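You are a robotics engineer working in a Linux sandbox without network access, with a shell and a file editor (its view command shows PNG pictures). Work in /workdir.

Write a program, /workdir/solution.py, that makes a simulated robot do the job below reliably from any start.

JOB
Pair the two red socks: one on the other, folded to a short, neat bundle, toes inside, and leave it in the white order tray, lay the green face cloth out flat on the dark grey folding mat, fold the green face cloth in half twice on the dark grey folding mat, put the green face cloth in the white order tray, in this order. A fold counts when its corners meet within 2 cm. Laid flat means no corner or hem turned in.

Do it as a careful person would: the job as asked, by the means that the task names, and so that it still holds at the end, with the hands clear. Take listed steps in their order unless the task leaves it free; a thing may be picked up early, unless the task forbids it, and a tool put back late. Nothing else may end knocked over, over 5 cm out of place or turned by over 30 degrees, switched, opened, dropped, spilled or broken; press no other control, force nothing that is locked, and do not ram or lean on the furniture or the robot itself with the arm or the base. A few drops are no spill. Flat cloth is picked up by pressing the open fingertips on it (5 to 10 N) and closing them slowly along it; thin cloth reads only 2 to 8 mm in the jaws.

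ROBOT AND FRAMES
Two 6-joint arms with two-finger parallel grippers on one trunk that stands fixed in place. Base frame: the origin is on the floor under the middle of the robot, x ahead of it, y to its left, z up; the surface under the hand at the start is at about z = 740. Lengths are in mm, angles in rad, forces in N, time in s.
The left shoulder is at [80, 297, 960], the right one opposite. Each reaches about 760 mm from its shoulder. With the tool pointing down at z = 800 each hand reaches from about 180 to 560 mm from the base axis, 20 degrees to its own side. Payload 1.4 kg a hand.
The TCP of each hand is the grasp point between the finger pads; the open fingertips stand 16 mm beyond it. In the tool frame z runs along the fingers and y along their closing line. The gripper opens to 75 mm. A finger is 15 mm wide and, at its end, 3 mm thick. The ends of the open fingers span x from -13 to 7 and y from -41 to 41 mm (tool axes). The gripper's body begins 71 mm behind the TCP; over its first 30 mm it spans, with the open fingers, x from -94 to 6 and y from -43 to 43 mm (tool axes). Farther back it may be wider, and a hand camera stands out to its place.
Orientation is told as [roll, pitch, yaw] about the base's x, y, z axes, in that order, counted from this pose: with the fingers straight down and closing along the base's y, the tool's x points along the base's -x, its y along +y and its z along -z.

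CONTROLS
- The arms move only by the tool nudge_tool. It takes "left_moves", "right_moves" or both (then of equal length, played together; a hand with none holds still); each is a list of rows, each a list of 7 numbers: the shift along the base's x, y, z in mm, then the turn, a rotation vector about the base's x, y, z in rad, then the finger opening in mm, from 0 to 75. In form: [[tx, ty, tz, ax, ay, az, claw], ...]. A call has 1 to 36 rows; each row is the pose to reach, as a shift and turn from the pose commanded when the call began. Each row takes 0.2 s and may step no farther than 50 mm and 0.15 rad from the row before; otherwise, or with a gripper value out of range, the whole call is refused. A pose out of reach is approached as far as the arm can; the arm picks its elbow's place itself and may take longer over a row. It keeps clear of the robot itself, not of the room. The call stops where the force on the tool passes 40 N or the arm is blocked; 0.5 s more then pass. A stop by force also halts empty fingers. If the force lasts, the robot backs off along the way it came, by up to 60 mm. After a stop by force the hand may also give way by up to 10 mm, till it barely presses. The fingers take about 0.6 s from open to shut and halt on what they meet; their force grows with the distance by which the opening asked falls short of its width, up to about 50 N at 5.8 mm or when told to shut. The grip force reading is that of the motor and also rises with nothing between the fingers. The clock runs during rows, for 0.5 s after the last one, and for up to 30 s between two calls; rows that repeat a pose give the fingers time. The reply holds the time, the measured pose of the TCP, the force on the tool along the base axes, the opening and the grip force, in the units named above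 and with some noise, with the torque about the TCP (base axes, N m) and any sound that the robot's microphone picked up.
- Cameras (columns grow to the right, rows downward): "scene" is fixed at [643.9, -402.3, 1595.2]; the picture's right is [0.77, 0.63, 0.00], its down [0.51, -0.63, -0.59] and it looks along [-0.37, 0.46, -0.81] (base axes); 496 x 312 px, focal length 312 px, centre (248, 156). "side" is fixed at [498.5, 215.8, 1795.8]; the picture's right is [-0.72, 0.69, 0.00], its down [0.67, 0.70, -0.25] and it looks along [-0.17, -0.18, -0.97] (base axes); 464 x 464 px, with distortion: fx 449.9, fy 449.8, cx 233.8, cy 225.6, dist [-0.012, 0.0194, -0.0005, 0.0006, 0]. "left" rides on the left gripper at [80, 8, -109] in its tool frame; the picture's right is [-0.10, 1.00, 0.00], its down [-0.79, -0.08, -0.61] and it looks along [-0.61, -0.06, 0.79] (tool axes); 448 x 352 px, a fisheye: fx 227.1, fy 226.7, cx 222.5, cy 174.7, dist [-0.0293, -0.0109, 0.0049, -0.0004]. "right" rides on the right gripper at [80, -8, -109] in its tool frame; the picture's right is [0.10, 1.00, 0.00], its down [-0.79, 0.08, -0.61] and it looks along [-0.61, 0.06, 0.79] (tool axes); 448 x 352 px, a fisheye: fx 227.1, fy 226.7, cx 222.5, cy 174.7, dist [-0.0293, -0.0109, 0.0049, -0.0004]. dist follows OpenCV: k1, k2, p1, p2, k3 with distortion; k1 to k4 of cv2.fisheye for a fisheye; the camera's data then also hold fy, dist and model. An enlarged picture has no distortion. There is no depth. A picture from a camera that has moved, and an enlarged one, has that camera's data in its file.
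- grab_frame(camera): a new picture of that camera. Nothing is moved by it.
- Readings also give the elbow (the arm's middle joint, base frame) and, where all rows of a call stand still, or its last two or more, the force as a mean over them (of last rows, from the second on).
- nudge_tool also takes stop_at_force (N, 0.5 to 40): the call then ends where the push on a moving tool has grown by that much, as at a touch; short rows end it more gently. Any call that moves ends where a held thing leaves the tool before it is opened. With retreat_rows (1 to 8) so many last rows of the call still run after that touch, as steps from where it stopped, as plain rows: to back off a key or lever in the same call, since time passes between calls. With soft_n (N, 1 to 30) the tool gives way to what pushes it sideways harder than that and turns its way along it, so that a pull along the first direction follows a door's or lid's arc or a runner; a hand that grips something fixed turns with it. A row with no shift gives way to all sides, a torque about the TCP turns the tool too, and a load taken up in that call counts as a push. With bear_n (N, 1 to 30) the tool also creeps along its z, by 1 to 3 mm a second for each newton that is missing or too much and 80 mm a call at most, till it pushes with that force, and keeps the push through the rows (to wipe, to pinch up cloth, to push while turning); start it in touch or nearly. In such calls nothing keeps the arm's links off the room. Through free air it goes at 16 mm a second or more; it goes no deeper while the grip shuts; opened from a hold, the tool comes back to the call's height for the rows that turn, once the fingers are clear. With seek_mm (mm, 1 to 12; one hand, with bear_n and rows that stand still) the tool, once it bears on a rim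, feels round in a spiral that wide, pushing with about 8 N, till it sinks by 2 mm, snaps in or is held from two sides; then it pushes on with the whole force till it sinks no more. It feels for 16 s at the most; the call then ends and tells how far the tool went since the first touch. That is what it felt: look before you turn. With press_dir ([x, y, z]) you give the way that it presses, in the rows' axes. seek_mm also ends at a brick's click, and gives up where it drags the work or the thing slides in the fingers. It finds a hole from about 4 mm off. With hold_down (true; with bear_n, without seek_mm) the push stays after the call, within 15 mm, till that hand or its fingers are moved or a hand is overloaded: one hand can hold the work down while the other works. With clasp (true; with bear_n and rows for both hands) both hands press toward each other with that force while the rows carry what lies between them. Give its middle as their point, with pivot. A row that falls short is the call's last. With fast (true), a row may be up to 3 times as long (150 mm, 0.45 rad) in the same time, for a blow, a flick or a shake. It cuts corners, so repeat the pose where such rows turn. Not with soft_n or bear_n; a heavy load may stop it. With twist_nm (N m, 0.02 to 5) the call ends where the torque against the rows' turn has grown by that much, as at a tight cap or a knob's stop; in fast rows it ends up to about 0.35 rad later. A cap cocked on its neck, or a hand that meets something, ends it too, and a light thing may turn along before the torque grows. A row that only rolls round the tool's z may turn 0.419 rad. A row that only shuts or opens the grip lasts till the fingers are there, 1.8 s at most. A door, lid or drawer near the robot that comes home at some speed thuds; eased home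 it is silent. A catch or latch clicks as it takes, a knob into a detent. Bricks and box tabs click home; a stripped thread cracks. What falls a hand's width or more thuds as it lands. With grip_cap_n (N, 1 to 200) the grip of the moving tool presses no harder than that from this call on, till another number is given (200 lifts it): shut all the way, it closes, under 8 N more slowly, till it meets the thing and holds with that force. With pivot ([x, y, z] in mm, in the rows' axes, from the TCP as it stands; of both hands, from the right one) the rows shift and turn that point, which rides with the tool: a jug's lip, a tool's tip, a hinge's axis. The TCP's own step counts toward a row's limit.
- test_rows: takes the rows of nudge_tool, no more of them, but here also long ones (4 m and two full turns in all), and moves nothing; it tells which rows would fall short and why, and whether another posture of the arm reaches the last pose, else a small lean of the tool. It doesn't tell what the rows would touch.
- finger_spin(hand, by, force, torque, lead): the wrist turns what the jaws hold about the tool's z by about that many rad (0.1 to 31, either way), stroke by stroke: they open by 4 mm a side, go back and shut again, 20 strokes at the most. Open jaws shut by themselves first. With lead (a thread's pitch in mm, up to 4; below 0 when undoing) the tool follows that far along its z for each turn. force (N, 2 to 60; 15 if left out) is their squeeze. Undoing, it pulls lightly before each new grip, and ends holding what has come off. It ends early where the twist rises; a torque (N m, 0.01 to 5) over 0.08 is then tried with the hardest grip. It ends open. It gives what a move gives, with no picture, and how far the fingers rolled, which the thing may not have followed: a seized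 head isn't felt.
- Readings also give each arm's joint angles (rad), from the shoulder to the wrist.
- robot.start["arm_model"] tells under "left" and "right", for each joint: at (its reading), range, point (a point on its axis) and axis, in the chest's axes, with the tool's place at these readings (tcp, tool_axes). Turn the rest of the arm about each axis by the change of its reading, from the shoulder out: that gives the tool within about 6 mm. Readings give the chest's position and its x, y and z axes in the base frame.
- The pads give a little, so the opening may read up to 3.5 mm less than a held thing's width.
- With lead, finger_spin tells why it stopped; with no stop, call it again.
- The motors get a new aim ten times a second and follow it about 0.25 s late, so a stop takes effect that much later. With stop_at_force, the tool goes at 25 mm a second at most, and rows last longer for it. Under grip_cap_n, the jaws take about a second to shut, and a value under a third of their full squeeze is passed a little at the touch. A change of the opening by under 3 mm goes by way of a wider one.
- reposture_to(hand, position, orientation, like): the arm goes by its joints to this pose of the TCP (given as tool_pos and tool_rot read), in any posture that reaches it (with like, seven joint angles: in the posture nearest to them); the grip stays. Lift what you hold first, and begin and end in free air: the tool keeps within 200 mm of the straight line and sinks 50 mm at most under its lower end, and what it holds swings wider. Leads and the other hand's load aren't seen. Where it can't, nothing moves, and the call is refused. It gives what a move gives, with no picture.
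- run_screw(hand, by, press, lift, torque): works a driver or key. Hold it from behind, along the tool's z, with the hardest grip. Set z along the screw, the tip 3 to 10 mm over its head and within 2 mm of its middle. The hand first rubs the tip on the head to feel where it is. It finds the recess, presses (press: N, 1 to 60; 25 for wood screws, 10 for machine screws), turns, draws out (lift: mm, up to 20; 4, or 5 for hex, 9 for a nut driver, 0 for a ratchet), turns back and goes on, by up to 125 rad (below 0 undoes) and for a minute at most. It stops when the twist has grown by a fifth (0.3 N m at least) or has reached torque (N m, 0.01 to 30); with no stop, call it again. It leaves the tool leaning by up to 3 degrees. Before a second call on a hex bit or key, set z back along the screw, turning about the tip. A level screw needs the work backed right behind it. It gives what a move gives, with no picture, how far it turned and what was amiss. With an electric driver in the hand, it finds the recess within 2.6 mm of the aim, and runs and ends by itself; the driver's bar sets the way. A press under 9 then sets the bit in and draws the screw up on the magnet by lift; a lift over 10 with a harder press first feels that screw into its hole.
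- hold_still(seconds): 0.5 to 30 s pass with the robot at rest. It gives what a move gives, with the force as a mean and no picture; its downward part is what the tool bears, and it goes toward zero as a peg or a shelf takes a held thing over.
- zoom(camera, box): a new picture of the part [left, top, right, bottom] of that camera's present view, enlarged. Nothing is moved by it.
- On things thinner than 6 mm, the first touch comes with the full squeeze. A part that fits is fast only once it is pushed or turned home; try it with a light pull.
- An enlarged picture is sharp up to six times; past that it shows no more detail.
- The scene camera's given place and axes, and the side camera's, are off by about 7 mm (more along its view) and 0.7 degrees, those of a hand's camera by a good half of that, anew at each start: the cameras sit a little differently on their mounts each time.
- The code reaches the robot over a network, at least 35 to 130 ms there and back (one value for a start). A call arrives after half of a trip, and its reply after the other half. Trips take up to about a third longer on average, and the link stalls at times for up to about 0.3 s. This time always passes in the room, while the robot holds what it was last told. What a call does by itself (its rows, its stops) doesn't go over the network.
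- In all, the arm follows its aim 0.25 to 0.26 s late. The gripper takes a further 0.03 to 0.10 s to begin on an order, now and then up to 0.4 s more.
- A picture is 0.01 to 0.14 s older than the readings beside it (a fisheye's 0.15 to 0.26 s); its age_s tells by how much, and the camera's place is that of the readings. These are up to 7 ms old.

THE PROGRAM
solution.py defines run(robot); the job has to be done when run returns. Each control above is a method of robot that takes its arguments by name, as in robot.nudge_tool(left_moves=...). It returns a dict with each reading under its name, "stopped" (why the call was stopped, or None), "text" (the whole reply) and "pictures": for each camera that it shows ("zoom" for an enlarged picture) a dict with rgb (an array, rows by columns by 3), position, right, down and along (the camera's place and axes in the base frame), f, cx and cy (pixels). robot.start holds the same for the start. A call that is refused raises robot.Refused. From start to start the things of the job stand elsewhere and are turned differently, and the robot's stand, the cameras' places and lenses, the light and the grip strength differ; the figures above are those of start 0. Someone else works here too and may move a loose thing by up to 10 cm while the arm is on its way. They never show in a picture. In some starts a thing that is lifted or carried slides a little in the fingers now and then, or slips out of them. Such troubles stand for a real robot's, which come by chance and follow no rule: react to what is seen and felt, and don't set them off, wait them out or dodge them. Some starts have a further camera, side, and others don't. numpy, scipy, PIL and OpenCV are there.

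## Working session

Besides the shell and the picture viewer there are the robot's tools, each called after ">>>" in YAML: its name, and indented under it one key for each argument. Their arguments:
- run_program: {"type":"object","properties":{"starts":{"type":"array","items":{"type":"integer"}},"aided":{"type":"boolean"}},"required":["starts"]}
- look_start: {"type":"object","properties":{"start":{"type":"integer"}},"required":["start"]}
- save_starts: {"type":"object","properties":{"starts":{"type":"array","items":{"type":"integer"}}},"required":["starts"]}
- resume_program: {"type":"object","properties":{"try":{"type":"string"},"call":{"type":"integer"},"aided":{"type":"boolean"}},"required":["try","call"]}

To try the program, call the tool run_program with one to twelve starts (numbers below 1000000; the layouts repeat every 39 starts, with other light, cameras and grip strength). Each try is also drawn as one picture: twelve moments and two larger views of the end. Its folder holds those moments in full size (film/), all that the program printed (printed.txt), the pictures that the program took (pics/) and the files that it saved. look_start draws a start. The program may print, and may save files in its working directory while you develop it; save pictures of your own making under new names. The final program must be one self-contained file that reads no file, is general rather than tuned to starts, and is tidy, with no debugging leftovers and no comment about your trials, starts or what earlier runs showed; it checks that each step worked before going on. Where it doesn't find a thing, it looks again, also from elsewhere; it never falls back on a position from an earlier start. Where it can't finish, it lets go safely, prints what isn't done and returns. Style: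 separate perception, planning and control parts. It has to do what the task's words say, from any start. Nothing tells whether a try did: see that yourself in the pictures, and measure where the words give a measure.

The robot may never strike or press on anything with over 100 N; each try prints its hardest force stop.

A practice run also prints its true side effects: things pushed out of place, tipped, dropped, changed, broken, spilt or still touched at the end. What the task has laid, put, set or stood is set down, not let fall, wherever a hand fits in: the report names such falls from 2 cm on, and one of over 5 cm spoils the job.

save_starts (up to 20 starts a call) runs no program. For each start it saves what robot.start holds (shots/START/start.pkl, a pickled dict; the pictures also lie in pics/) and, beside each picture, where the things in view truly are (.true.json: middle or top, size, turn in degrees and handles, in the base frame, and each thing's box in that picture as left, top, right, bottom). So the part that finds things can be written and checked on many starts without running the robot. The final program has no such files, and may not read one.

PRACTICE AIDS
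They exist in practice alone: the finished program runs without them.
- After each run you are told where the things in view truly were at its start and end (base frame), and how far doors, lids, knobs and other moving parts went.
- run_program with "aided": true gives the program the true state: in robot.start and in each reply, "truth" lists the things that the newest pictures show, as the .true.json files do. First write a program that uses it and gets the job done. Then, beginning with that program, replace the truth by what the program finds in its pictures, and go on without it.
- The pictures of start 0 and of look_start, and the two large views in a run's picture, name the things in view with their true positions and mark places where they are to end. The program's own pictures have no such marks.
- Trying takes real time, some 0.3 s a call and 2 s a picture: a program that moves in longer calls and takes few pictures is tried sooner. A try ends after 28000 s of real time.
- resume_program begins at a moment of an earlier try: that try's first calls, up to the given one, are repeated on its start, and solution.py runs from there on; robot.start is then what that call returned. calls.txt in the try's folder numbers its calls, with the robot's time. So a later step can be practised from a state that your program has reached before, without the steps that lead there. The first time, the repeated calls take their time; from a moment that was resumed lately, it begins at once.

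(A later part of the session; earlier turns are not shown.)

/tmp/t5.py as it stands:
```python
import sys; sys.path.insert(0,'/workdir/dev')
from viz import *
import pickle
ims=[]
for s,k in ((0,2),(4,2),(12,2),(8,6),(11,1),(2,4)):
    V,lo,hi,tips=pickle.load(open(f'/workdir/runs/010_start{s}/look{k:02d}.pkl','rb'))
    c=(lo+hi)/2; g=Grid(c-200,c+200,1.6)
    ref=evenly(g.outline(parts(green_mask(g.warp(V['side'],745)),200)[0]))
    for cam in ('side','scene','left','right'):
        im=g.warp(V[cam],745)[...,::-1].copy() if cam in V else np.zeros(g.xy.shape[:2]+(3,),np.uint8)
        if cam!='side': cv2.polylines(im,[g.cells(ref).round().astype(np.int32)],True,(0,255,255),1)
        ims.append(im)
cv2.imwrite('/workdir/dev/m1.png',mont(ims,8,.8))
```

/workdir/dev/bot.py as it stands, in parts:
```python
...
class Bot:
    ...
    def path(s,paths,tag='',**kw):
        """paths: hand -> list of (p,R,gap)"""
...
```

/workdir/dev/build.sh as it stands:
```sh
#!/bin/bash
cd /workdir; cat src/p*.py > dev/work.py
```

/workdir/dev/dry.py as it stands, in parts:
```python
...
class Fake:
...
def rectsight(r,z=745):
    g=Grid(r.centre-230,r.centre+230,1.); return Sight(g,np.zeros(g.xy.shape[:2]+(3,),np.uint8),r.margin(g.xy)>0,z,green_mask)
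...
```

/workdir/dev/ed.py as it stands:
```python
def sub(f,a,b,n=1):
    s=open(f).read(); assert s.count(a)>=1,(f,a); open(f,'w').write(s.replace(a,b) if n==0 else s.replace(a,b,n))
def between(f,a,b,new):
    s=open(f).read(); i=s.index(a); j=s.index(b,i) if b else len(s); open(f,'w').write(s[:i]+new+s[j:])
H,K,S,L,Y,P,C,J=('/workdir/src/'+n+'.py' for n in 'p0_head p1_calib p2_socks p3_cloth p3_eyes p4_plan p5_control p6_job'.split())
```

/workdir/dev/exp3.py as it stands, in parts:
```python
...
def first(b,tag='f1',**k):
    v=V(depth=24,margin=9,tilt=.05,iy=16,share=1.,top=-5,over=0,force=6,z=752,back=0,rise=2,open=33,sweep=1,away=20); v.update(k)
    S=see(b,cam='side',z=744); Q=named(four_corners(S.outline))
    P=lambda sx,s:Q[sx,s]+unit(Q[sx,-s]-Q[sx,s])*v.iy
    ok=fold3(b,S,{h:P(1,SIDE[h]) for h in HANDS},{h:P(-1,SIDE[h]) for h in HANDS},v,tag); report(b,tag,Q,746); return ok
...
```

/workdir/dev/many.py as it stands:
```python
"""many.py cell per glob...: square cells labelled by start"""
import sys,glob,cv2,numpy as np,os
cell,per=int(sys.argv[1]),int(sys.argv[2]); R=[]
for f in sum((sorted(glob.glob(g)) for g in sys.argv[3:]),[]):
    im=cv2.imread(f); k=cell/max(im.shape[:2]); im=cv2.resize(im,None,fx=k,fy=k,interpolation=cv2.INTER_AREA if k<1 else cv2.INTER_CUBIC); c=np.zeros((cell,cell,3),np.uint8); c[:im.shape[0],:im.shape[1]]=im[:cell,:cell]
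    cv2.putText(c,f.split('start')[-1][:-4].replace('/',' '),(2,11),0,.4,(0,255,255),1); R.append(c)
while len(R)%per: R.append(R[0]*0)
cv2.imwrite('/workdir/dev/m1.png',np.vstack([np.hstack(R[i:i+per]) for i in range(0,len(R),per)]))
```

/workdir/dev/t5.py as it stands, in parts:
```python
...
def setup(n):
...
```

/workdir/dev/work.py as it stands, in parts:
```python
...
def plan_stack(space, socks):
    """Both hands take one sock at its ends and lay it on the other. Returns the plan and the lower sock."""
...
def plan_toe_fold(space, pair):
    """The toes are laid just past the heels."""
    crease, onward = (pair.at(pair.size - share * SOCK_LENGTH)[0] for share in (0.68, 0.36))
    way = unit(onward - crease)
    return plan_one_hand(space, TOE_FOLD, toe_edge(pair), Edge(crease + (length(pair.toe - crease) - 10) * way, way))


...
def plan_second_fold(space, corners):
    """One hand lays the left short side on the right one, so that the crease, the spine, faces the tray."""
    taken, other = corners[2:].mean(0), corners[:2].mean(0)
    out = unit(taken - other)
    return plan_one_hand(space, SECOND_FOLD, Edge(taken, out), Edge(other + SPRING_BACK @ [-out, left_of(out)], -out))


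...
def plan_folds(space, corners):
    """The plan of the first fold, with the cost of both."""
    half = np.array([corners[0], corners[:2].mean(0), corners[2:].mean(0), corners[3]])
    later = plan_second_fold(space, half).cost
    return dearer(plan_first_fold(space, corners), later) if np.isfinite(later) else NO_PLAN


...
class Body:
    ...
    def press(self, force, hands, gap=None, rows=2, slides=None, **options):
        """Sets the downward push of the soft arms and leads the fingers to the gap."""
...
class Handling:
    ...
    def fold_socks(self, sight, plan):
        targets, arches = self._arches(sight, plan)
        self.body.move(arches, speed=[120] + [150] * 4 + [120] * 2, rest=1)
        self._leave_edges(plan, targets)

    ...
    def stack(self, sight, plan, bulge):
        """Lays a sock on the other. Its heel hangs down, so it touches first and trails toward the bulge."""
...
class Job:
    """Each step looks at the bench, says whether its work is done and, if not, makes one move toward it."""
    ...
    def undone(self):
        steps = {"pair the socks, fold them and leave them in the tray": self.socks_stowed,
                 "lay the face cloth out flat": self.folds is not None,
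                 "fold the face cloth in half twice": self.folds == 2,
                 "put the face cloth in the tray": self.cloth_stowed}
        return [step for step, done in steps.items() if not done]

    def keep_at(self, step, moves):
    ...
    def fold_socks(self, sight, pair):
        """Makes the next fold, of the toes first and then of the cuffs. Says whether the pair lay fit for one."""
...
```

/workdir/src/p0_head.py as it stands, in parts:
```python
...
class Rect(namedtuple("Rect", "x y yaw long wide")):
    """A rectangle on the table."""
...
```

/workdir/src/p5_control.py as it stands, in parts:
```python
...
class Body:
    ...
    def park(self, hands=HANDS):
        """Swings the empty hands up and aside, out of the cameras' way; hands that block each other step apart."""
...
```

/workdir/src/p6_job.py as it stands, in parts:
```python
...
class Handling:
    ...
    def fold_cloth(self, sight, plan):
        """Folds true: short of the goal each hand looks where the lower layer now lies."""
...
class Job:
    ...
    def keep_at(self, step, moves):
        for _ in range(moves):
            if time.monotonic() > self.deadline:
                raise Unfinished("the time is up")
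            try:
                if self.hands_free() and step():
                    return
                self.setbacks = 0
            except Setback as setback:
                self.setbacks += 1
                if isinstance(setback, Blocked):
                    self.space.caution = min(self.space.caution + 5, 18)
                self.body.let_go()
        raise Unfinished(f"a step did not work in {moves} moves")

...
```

View /workdir/dev/m1.png

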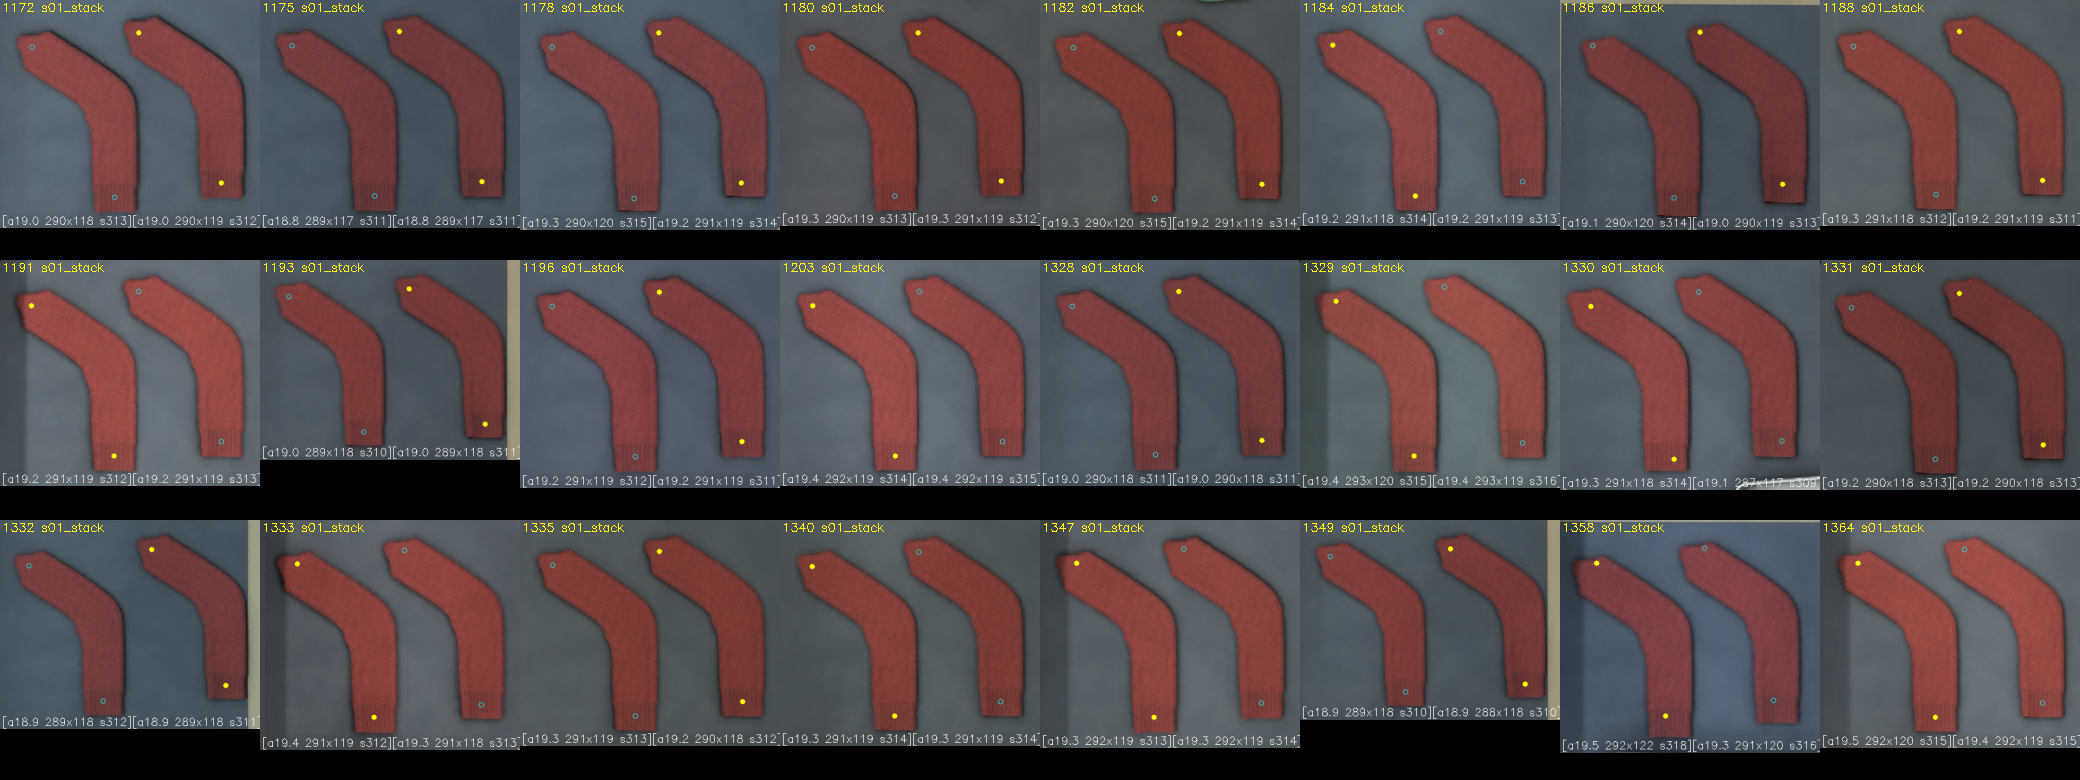

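```bash
cd /workdir; python dev/many.py 250 8 'runs/054*/s02_toe.png' 'runs/056*/s02_toe.png' 'runs/054*/s0[45]_stow.png' 'runs/056*/s0[45]_stow.png'; cat > /tmp/t9.py <<'EOF'
import sys; sys.path.insert(0,'/workdir/dev')
from dry import *
t=time.time(); n=3
sp,mat,tray,S,socks=setup(n); F=Fake(n); job=Job(F); b=F.body=job.body; b.space.tray=tray; sp=b.space; Hd=job.handling
job.eyes.recheck=lambda s,g:g; job.eyes.tray_shift=lambda:0.; job.eyes.aim=lambda *a:np.zeros(3); b.park(); F.bad=[]
for x in (330,380):
  for y in (-90,-50,-20,0,20,40,60,80,110):
    r=Rect(x,y,0,139,284); P=plan_second_fold(sp,r.corners)
    if np.isfinite(P.cost):
        (h,g),=P.first.items(); l=P.last[h]
        print(x,y,round(P.cost,2),h,np.degrees([g.yaw,g.lean,l.yaw,l.lean]).round(),P.style.back)
    else: print(x,y,'none')
Hd.fold_cloth(rectsight(r),P)
pl=Rect(400,80,0,278,278)
P=plan_folds(sp,pl.corners); print(P.cost,time.time()-t,flush=True); Hd.fold_cloth(rectsight(pl),P)
print(F.bad)
EOF
timeout 100 python /tmp/t9.py; grep -n "def \|^class" dev/dry.py
```

```text
330 -90 0.03 right [0. 4. 0. 4.] 0.55
330 -50 0.04 right [0. 8. 0. 4.] 0.55
330 -20 0.13 right [ 0. 16.  0.  4.] 0.55
330 0 0.28 right [ 5. 20. -5.  4.] 0.55
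330 20 0.58 right [ 15.  24. -15.   4.] 0.55
330 40 0.95 right [ 20.  28. -15.   4.] 0.55
330 60 1.1 left [ 10.   8. -20.  28.] 0.55
330 80 0.99 left [  5.   4. -10.  24.] 0.55
330 110 none
380 -90 0.02 right [0. 8. 0. 4.] 0.55
380 -50 0.08 right [ 0. 16.  0.  4.] 0.55
380 -20 0.26 right [ 5. 24. -5.  8.] 0.55
380 0 0.5 right [ 5. 28. -5.  8.] 0.55
380 20 0.82 right [ 10.  32. -10.   8.] 0.55
380 40 1.0 left [ 10.   4. -15.  40.] 0.55
380 60 0.86 left [  5.   8. -10.  36.] 0.55
380 80 0.77 left [  5.   4. -10.  32.] 0.55
380 110 none
5:class Fake:
7:    def __init__(s,n):
9:    def hold_still(s,**kw): return s.r
10:    def nudge_tool(s,**kw):
32:def rectsight(r,z=745):
34:def go(n,rng,reps=1):
37:    def do(tag,f,sight,plan,*a):
40:    def look(sight):Traceback (most recent call last):
  File "/tmp/t9.py", line 13, in <module>
    Hd.fold_cloth(rectsight(r),P)
    ~~~~~~~~~~~~~^^^^^^^^^^^^^^^^
  File "/workdir/dev/work.py", line 1732, in fold_cloth
    targets, arches = self._arches(sight, plan, 0.75)
                      ~~~~~~~~~~~~^^^^^^^^^^^^^^^^^^^
  File "/workdir/dev/work.py", line 1716, in _arches
    for hand, miss in self._take_edges(sight, plan, staying, 16).items():
                      ~~~~~~~~~~~~~~~~^^^^^^^^^^^^^^^^^^^^^^^^^^
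  File "/workdir/dev/work.py", line 1678, in _take_edges
    body, span = self.body, plan.style.depth + plan.style.margin
                            ^^^^^^^^^^
AttributeError: 'Plan' object has no attribute 'style'
```

View /workdir/dev/m1.png

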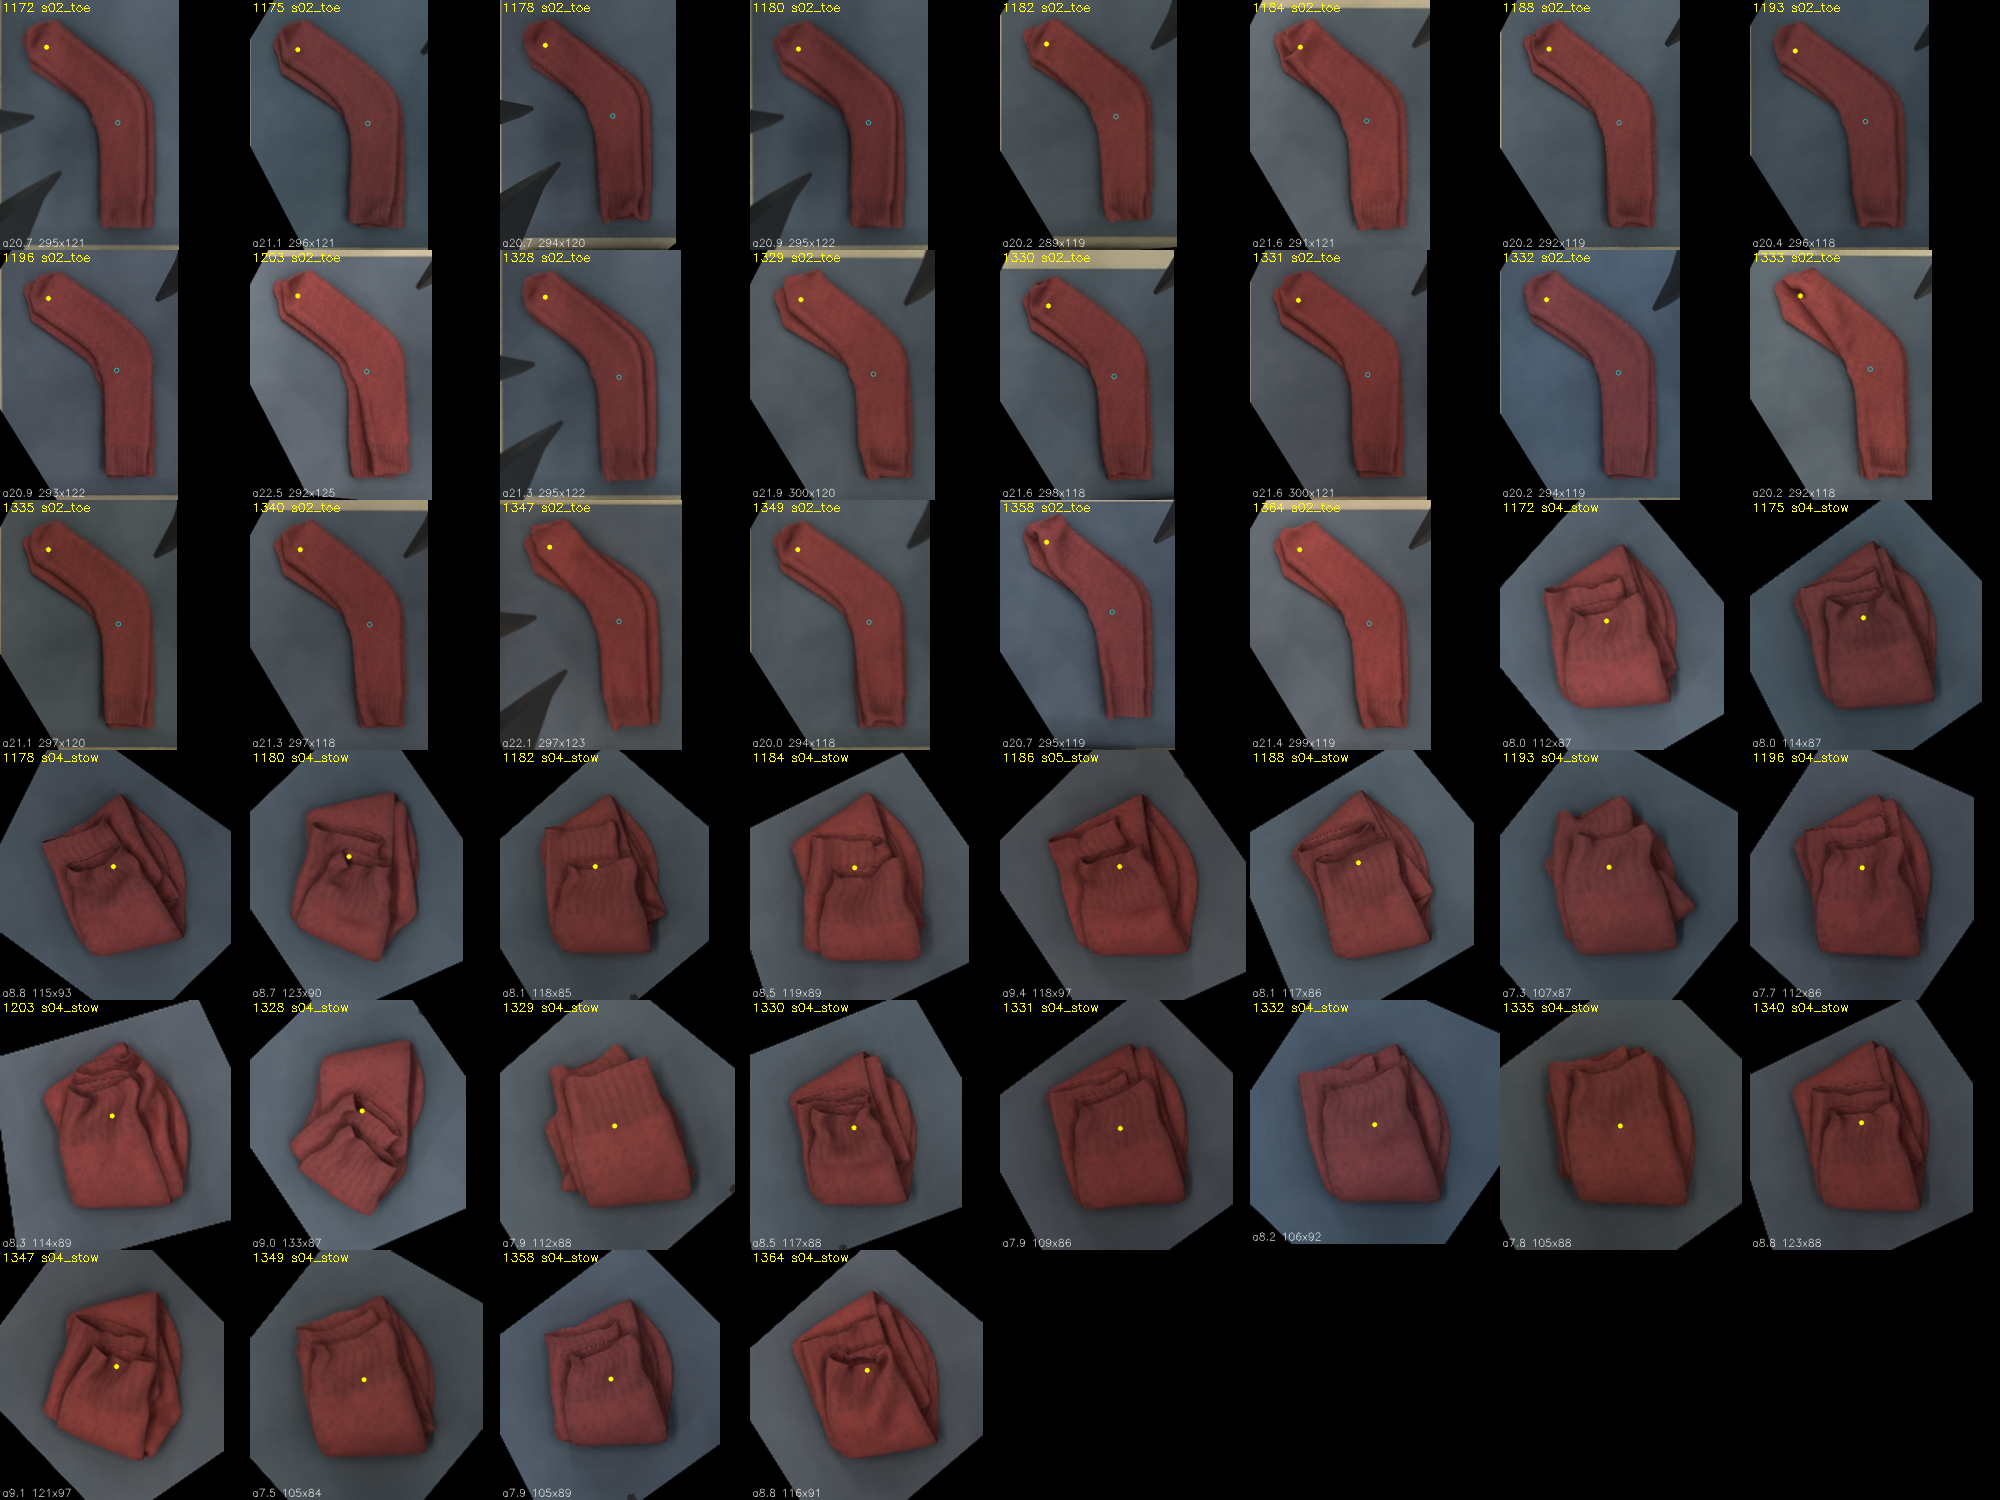

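```bash
cd /workdir; cat > /tmp/e2.py <<'EOF'
import sys; sys.path.insert(0,'/workdir/dev')
from ed import *
sub(J,'''            except Setback as setback:
''','''            except (Setback, ValueError, IndexError) as setback:    # the latter two: a shape too odd to measure
''')
EOF
python /tmp/e2.py; bash dev/build.sh; sed -n 1,75p dev/dry.py
```

```text
"""dry run of the manoeuvres on a perfect robot: reports infeasible plans and bad rows"""
import sys; sys.path.insert(0,'/workdir/dev')
from t5 import *
import types,os
class Fake:
    class Refused(Exception): pass
    def __init__(s,n):
        s.start=pickle.load(open(f'/workdir/shots/{n}/start.pkl','rb')); s.r=dict(s.start); s.bad=[]; s.tag=''; s.rows=0
    def hold_still(s,**kw): return s.r
    def nudge_tool(s,**kw):
        b=s.body; poses={h:[b.arms[h].command] for h in HANDS}
        for h in HANDS:
            c=b.arms[h].command
            for m in kw.get(h+'_moves',[]): poses[h].append(Pose(c.p+m[:3],turn(m[3:6])@c.R))
            if h+'_moves' in kw:
                P=poses[h][-1]; s.r[h+'_tool_pos']=P.p; s.r[h+'_tool_rot']=Rotation.from_matrix(P.R@tool_axes(0).T).as_euler('xyz'); s.r[h+'_finger_gap']=max(kw[h+'_moves'][-1][6],6)
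        n=max(map(len,poses.values())); s.rows+=n-1; B={}
        for h in HANDS:
            L=poses[h]+poses[h][-1:]*(n-len(poses[h])); T=Pose(np.array([p.p for p in L]),np.array([p.R for p in L])); ch=b.arms[h].chain
            _,sl,roll=ch.solve(T); B[h]=ch.balls(T)
            if h+'_moves' not in kw: continue
            k=sl.argmin()
            if sl[k]<(0.03 if 'grip_cap_n' not in kw else 0.0): s.bad.append(f'{s.tag}:{h[0]} slack{sl[k]:.2f}@{T.p[k]}')
            if np.abs(roll).max()>ch.most_roll-.01 or np.abs(np.diff(roll)).max()>.5: s.bad.append(f'{s.tag}:{h[0]} roll')
            if b.space._off_robot(B[h]).min()<-8: s.bad.append(f'{s.tag}:{h[0]} robot{b.space._off_robot(B[h]).min():.0f}')
            if 'grip_cap_n' not in kw and b.space._off_bench(B[h]).min()<2: s.bad.append(f'{s.tag}:{h[0]} bench{b.space._off_bench(B[h]).min():.0f}@{T.p[b.space._off_bench(B[h]).argmin()]}row{b.space._off_bench(B[h]).argmin()}of{n}')
            tip=T.p+T.R@TIP; m=b.space.tray.margin(tip)
            if ((m>-8)&(m<14)&(tip[:,2]<788)).any(): s.bad.append(f'{s.tag}:{h[0]} rim')
        d=(length(B['left'][:,:,None]-B['right'][:,None])-Kinematics.RADII[:,None]-Kinematics.RADII).min()
        if d<-6: s.bad.append(f'{s.tag}:arms{d:.0f}')
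        s.r['stopped']=None; return s.r
def rectsight(r,z=745):
    g=Grid(r.centre-230,r.centre+230,1.); return Sight(g,np.zeros(g.xy.shape[:2]+(3,),np.uint8),r.margin(g.xy)>0,z,green_mask)
def go(n,rng,reps=1):
    sp,mat,tray,S,socks=setup(n); F=Fake(n); job=Job(F); b=F.body=job.body; b.space.tray=tray; sp=b.space; Hd=job.handling
    job.eyes.recheck=lambda s,g:g; job.eyes.tray_shift=lambda:0.; b.park(); F.bad=[]; costs={}
    def do(tag,f,sight,plan,*a):
        F.tag=tag; costs.setdefault(tag,[]).append(round(float(plan.cost),1))
        if np.isfinite(plan.cost): f(sight,plan,*a)
    def look(sight):
        F.tag='look'; h,pose=sp.lookout(sight.outline); b.move({h:[Way(at_height(pose.p,max(pose.p[2],920)),pose.R),Way(*pose)]}); b.park([h])
    if os.environ.get('SOCKS'):
        ch=Chance(); t=[]
        pass
        for k in(0,1):
            P=plan_spread(sp,S[k],socks[k],S[1-k].points[::20],mat,ch); do('spread',Hd.spread,S[k],P); t.append(''.join(f'{h[0]}{P.last[h].p[:2]}' for h in P.last))
        for _ in range(2):
            x=rectsight(Rect(*(mat.centre+rng.normal(0,40,2)),rng.uniform(0,3),200,70)); P=plan_spread(sp,x,read_sock(x),[],mat,ch); do('any',Hd.spread,x,P)
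        print(n,round(mat.x),*t,{k:max(v) for k,v in costs.items()},' '.join(dict.fromkeys(F.bad))[:300],flush=True); return
    pl=cloth_place(sp,mat)[0]; job.eyes.aim=lambda *a:np.zeros(3); ch=Chance()
    for _ in range(reps):
        r=Rect(*(pl.centre+rng.normal(0,7,2)),rng.normal(0,.03),278,278); x=rectsight(r); q=r.corners; look(x)
        P=plan_folds(sp,q); do('f1',Hd.fold_cloth,x,P); do('relay',Hd.lay_out,x,plan_lift(sp,x,pl,ch))
        r=Rect(*(r.centre-70*r.axes[0]),r.yaw,139,284); x=rectsight(r); look(x); P=plan_second_fold(sp,r.corners); do('f2',Hd.fold_cloth,x,P)
        do('shake',Hd.spread,x,plan_shake_out(sp,x,pl,ch))
        if P.first:
            r=Rect(*(r.centre+70*next(iter(P.goals.values())).out),r.yaw,142,146); x=rectsight(r); look(x); do('pk',Hd.draw_in,x,plan_packet(sp,r.corners))
        x=rectsight(Rect(*(tray.centre-70*tray.axes[0]-50*tray.axes[1]),tray.yaw,142,146)); do('restow',Hd.draw_in,x,plan_packet(sp,four_corners(x.outline)))
        x=rectsight(Rect(*(mat.centre+[-50,-10]),1.2,115,92)); P=plan_bundle(sp,x,-direction(1.2)); do('bundle',Hd.stow,x,P); g=P.goals['left']; costs['back']=[round(float((g.p-55*g.out-tray.centre)@tray.axes[0]))]
        x=rectsight(Rect(*(tray.centre-70*tray.axes[0]),tray.yaw+.2,142,146)); look(x); do('out',Hd.spread,x,plan_shake_out(sp,x,pl,ch))
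        x=rectsight(Rect(*(mat.centre+[rng.normal(0,30),-280]),rng.uniform(0,3),220,170)); do('drag',Hd.drag,x,plan_drag(sp,x,pl,ch))
        x=rectsight(Rect(*(pl.centre+[0,-50]),rng.uniform(0,3),250,230)); do('lay',Hd.lay_out,x,plan_lift(sp,x,pl,ch))
    print(n,mat.centre,' '.join(f'{k}{max(v)}' for k,v in costs.items() if max(v)>2.5),'|',' '.join(dict.fromkeys(F.bad))[:420],flush=True)
if __name__=='__main__':
    for n in map(int,sys.argv[1].split(',')): go(n,np.random.default_rng(n))
```

```bash
cd /workdir; cat > /tmp/t10.py <<'EOF'
import sys; sys.path.insert(0,'/workdir/dev')
from dry import *
n=3
sp,mat,tray,S,socks=setup(n); F=Fake(n); job=Job(F); b=F.body=job.body; b.space.tray=tray; sp=b.space; Hd=job.handling
job.eyes.recheck=lambda s,g:g; job.eyes.tray_shift=lambda:0.; job.eyes.aim=lambda *a:np.zeros(3); b.park(); F.bad=[]
P,lower=plan_stack(sp,socks); Hd.stack(S[socks[0] is lower],P,lower.bulge); print('stack',P.cost,F.bad)
P=plan_toe_fold(sp,lower); Hd.fold_socks(S[0],P); print('toe',P.cost,F.bad)
old=F.nudge_tool
def short(**kw):
    r=dict(old(**kw)); r['left hand out of reach, approached as far as the arm can']='row 7'; return r
F.nudge_tool=short
try: b.press(6,['left','right'])
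except OutOfReach as e: print('ok',e,[ (a.command.p-a.read.p).round(1) for a in b.arms.values()])
F.nudge_tool=old
job.deadline=0
try: job.keep_at(job.prepare,3)
except Unfinished as e: print(e, job.undone())
EOF
(timeout 170 python dev/dry.py 3 > /tmp/d3.txt 2>&1 &) ; timeout 100 python /tmp/t10.py; python - <<'EOF'
import ast,sys
src=open('/workdir/dev/work.py').read(); t=ast.parse(src)
names=[n.name for n in ast.walk(t) if isinstance(n,(ast.FunctionDef,ast.ClassDef))]+[x.id for n in t.body if isinstance(n,ast.Assign) for x in n.targets if isinstance(x,ast.Name)]
import re
print('unused:',[n for n in set(names) if len(re.findall(r'\b'+n+r'\b',src))<2])
print([l for l in src.splitlines() if re.search(r'print\(|open\(|pickle|truth|debug|TODO',l)])
print(max(map(len,src.splitlines())),len(src.splitlines()))
EOF
for i in $(seq 60); do [ -s /tmp/d3.txt ] && break; sleep 2; done; cat /tmp/d3.txt
```

```text
stack 2.680886857617389 []
toe 0.014631629886904508 []
ok left hand out of reach, approached as far as the arm can [array([ -2.,  -3., -10.]), array([0., 0., 0.])]
the time is up ['pair the socks, fold them and leave them in the tray', 'lay the face cloth out flat', 'fold the face cloth in half twice', 'put the face cloth in the tray']
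unused: ['grown']
['        print(f"Stopped: {reason}. Not done: {\'; \'.join(job.undone())}.")', '        print("Done: the socks and the face cloth are folded and in the tray.")']
120 2050
3 [350.  80.] back95 | 
```

```bash
cd /workdir; grep -n -A4 "def grown" src/*.py; python - <<'EOF'
import re
f='/workdir/src/p1_calib.py'
import glob
for f in glob.glob('/workdir/src/*.py'):
    s=open(f).read()
    t=re.sub(r'def grown\(.*?\n\n\n','',s,flags=re.S,count=1)
    if t!=s: open(f,'w').write(t); print('removed from',f)
EOF
bash dev/build.sh; cp dev/work.py solution.py; python -c "
import ast;ast.parse(open('/workdir/solution.py').read())"; cd /tmp && python -c "
import importlib.util as u; s=u.spec_from_file_location('s','/workdir/solution.py'); m=u.module_from_spec(s); s.loader.exec_module(m); print(m.run, m.TIME_LIMIT)"; cd /workdir; cp solution.py dev/final_057.py; timeout 60 python /tmp/t10.py | head -2; df -h /workdir | tail -1
```

```text
src/p1_calib.py:36:def grown(mask, size):
src/p1_calib.py-37-    return cv2.dilate(mask.astype(np.uint8), cv2.getStructuringElement(cv2.MORPH_ELLIPSE, (size, size))) > 0
src/p1_calib.py-38-
src/p1_calib.py-39-
src/p1_calib.py-40-BENCH = Grid((100, -600), (900, 700), 2.0)
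removed from /workdir/src/p1_calib.py
<function run at 0x7fcd50ffb1a0> 6000.0
stack 2.680886857617389 []
toe 0.014631629886904508 []
/dev/vda        252G  7.1G   75G   9% /
```

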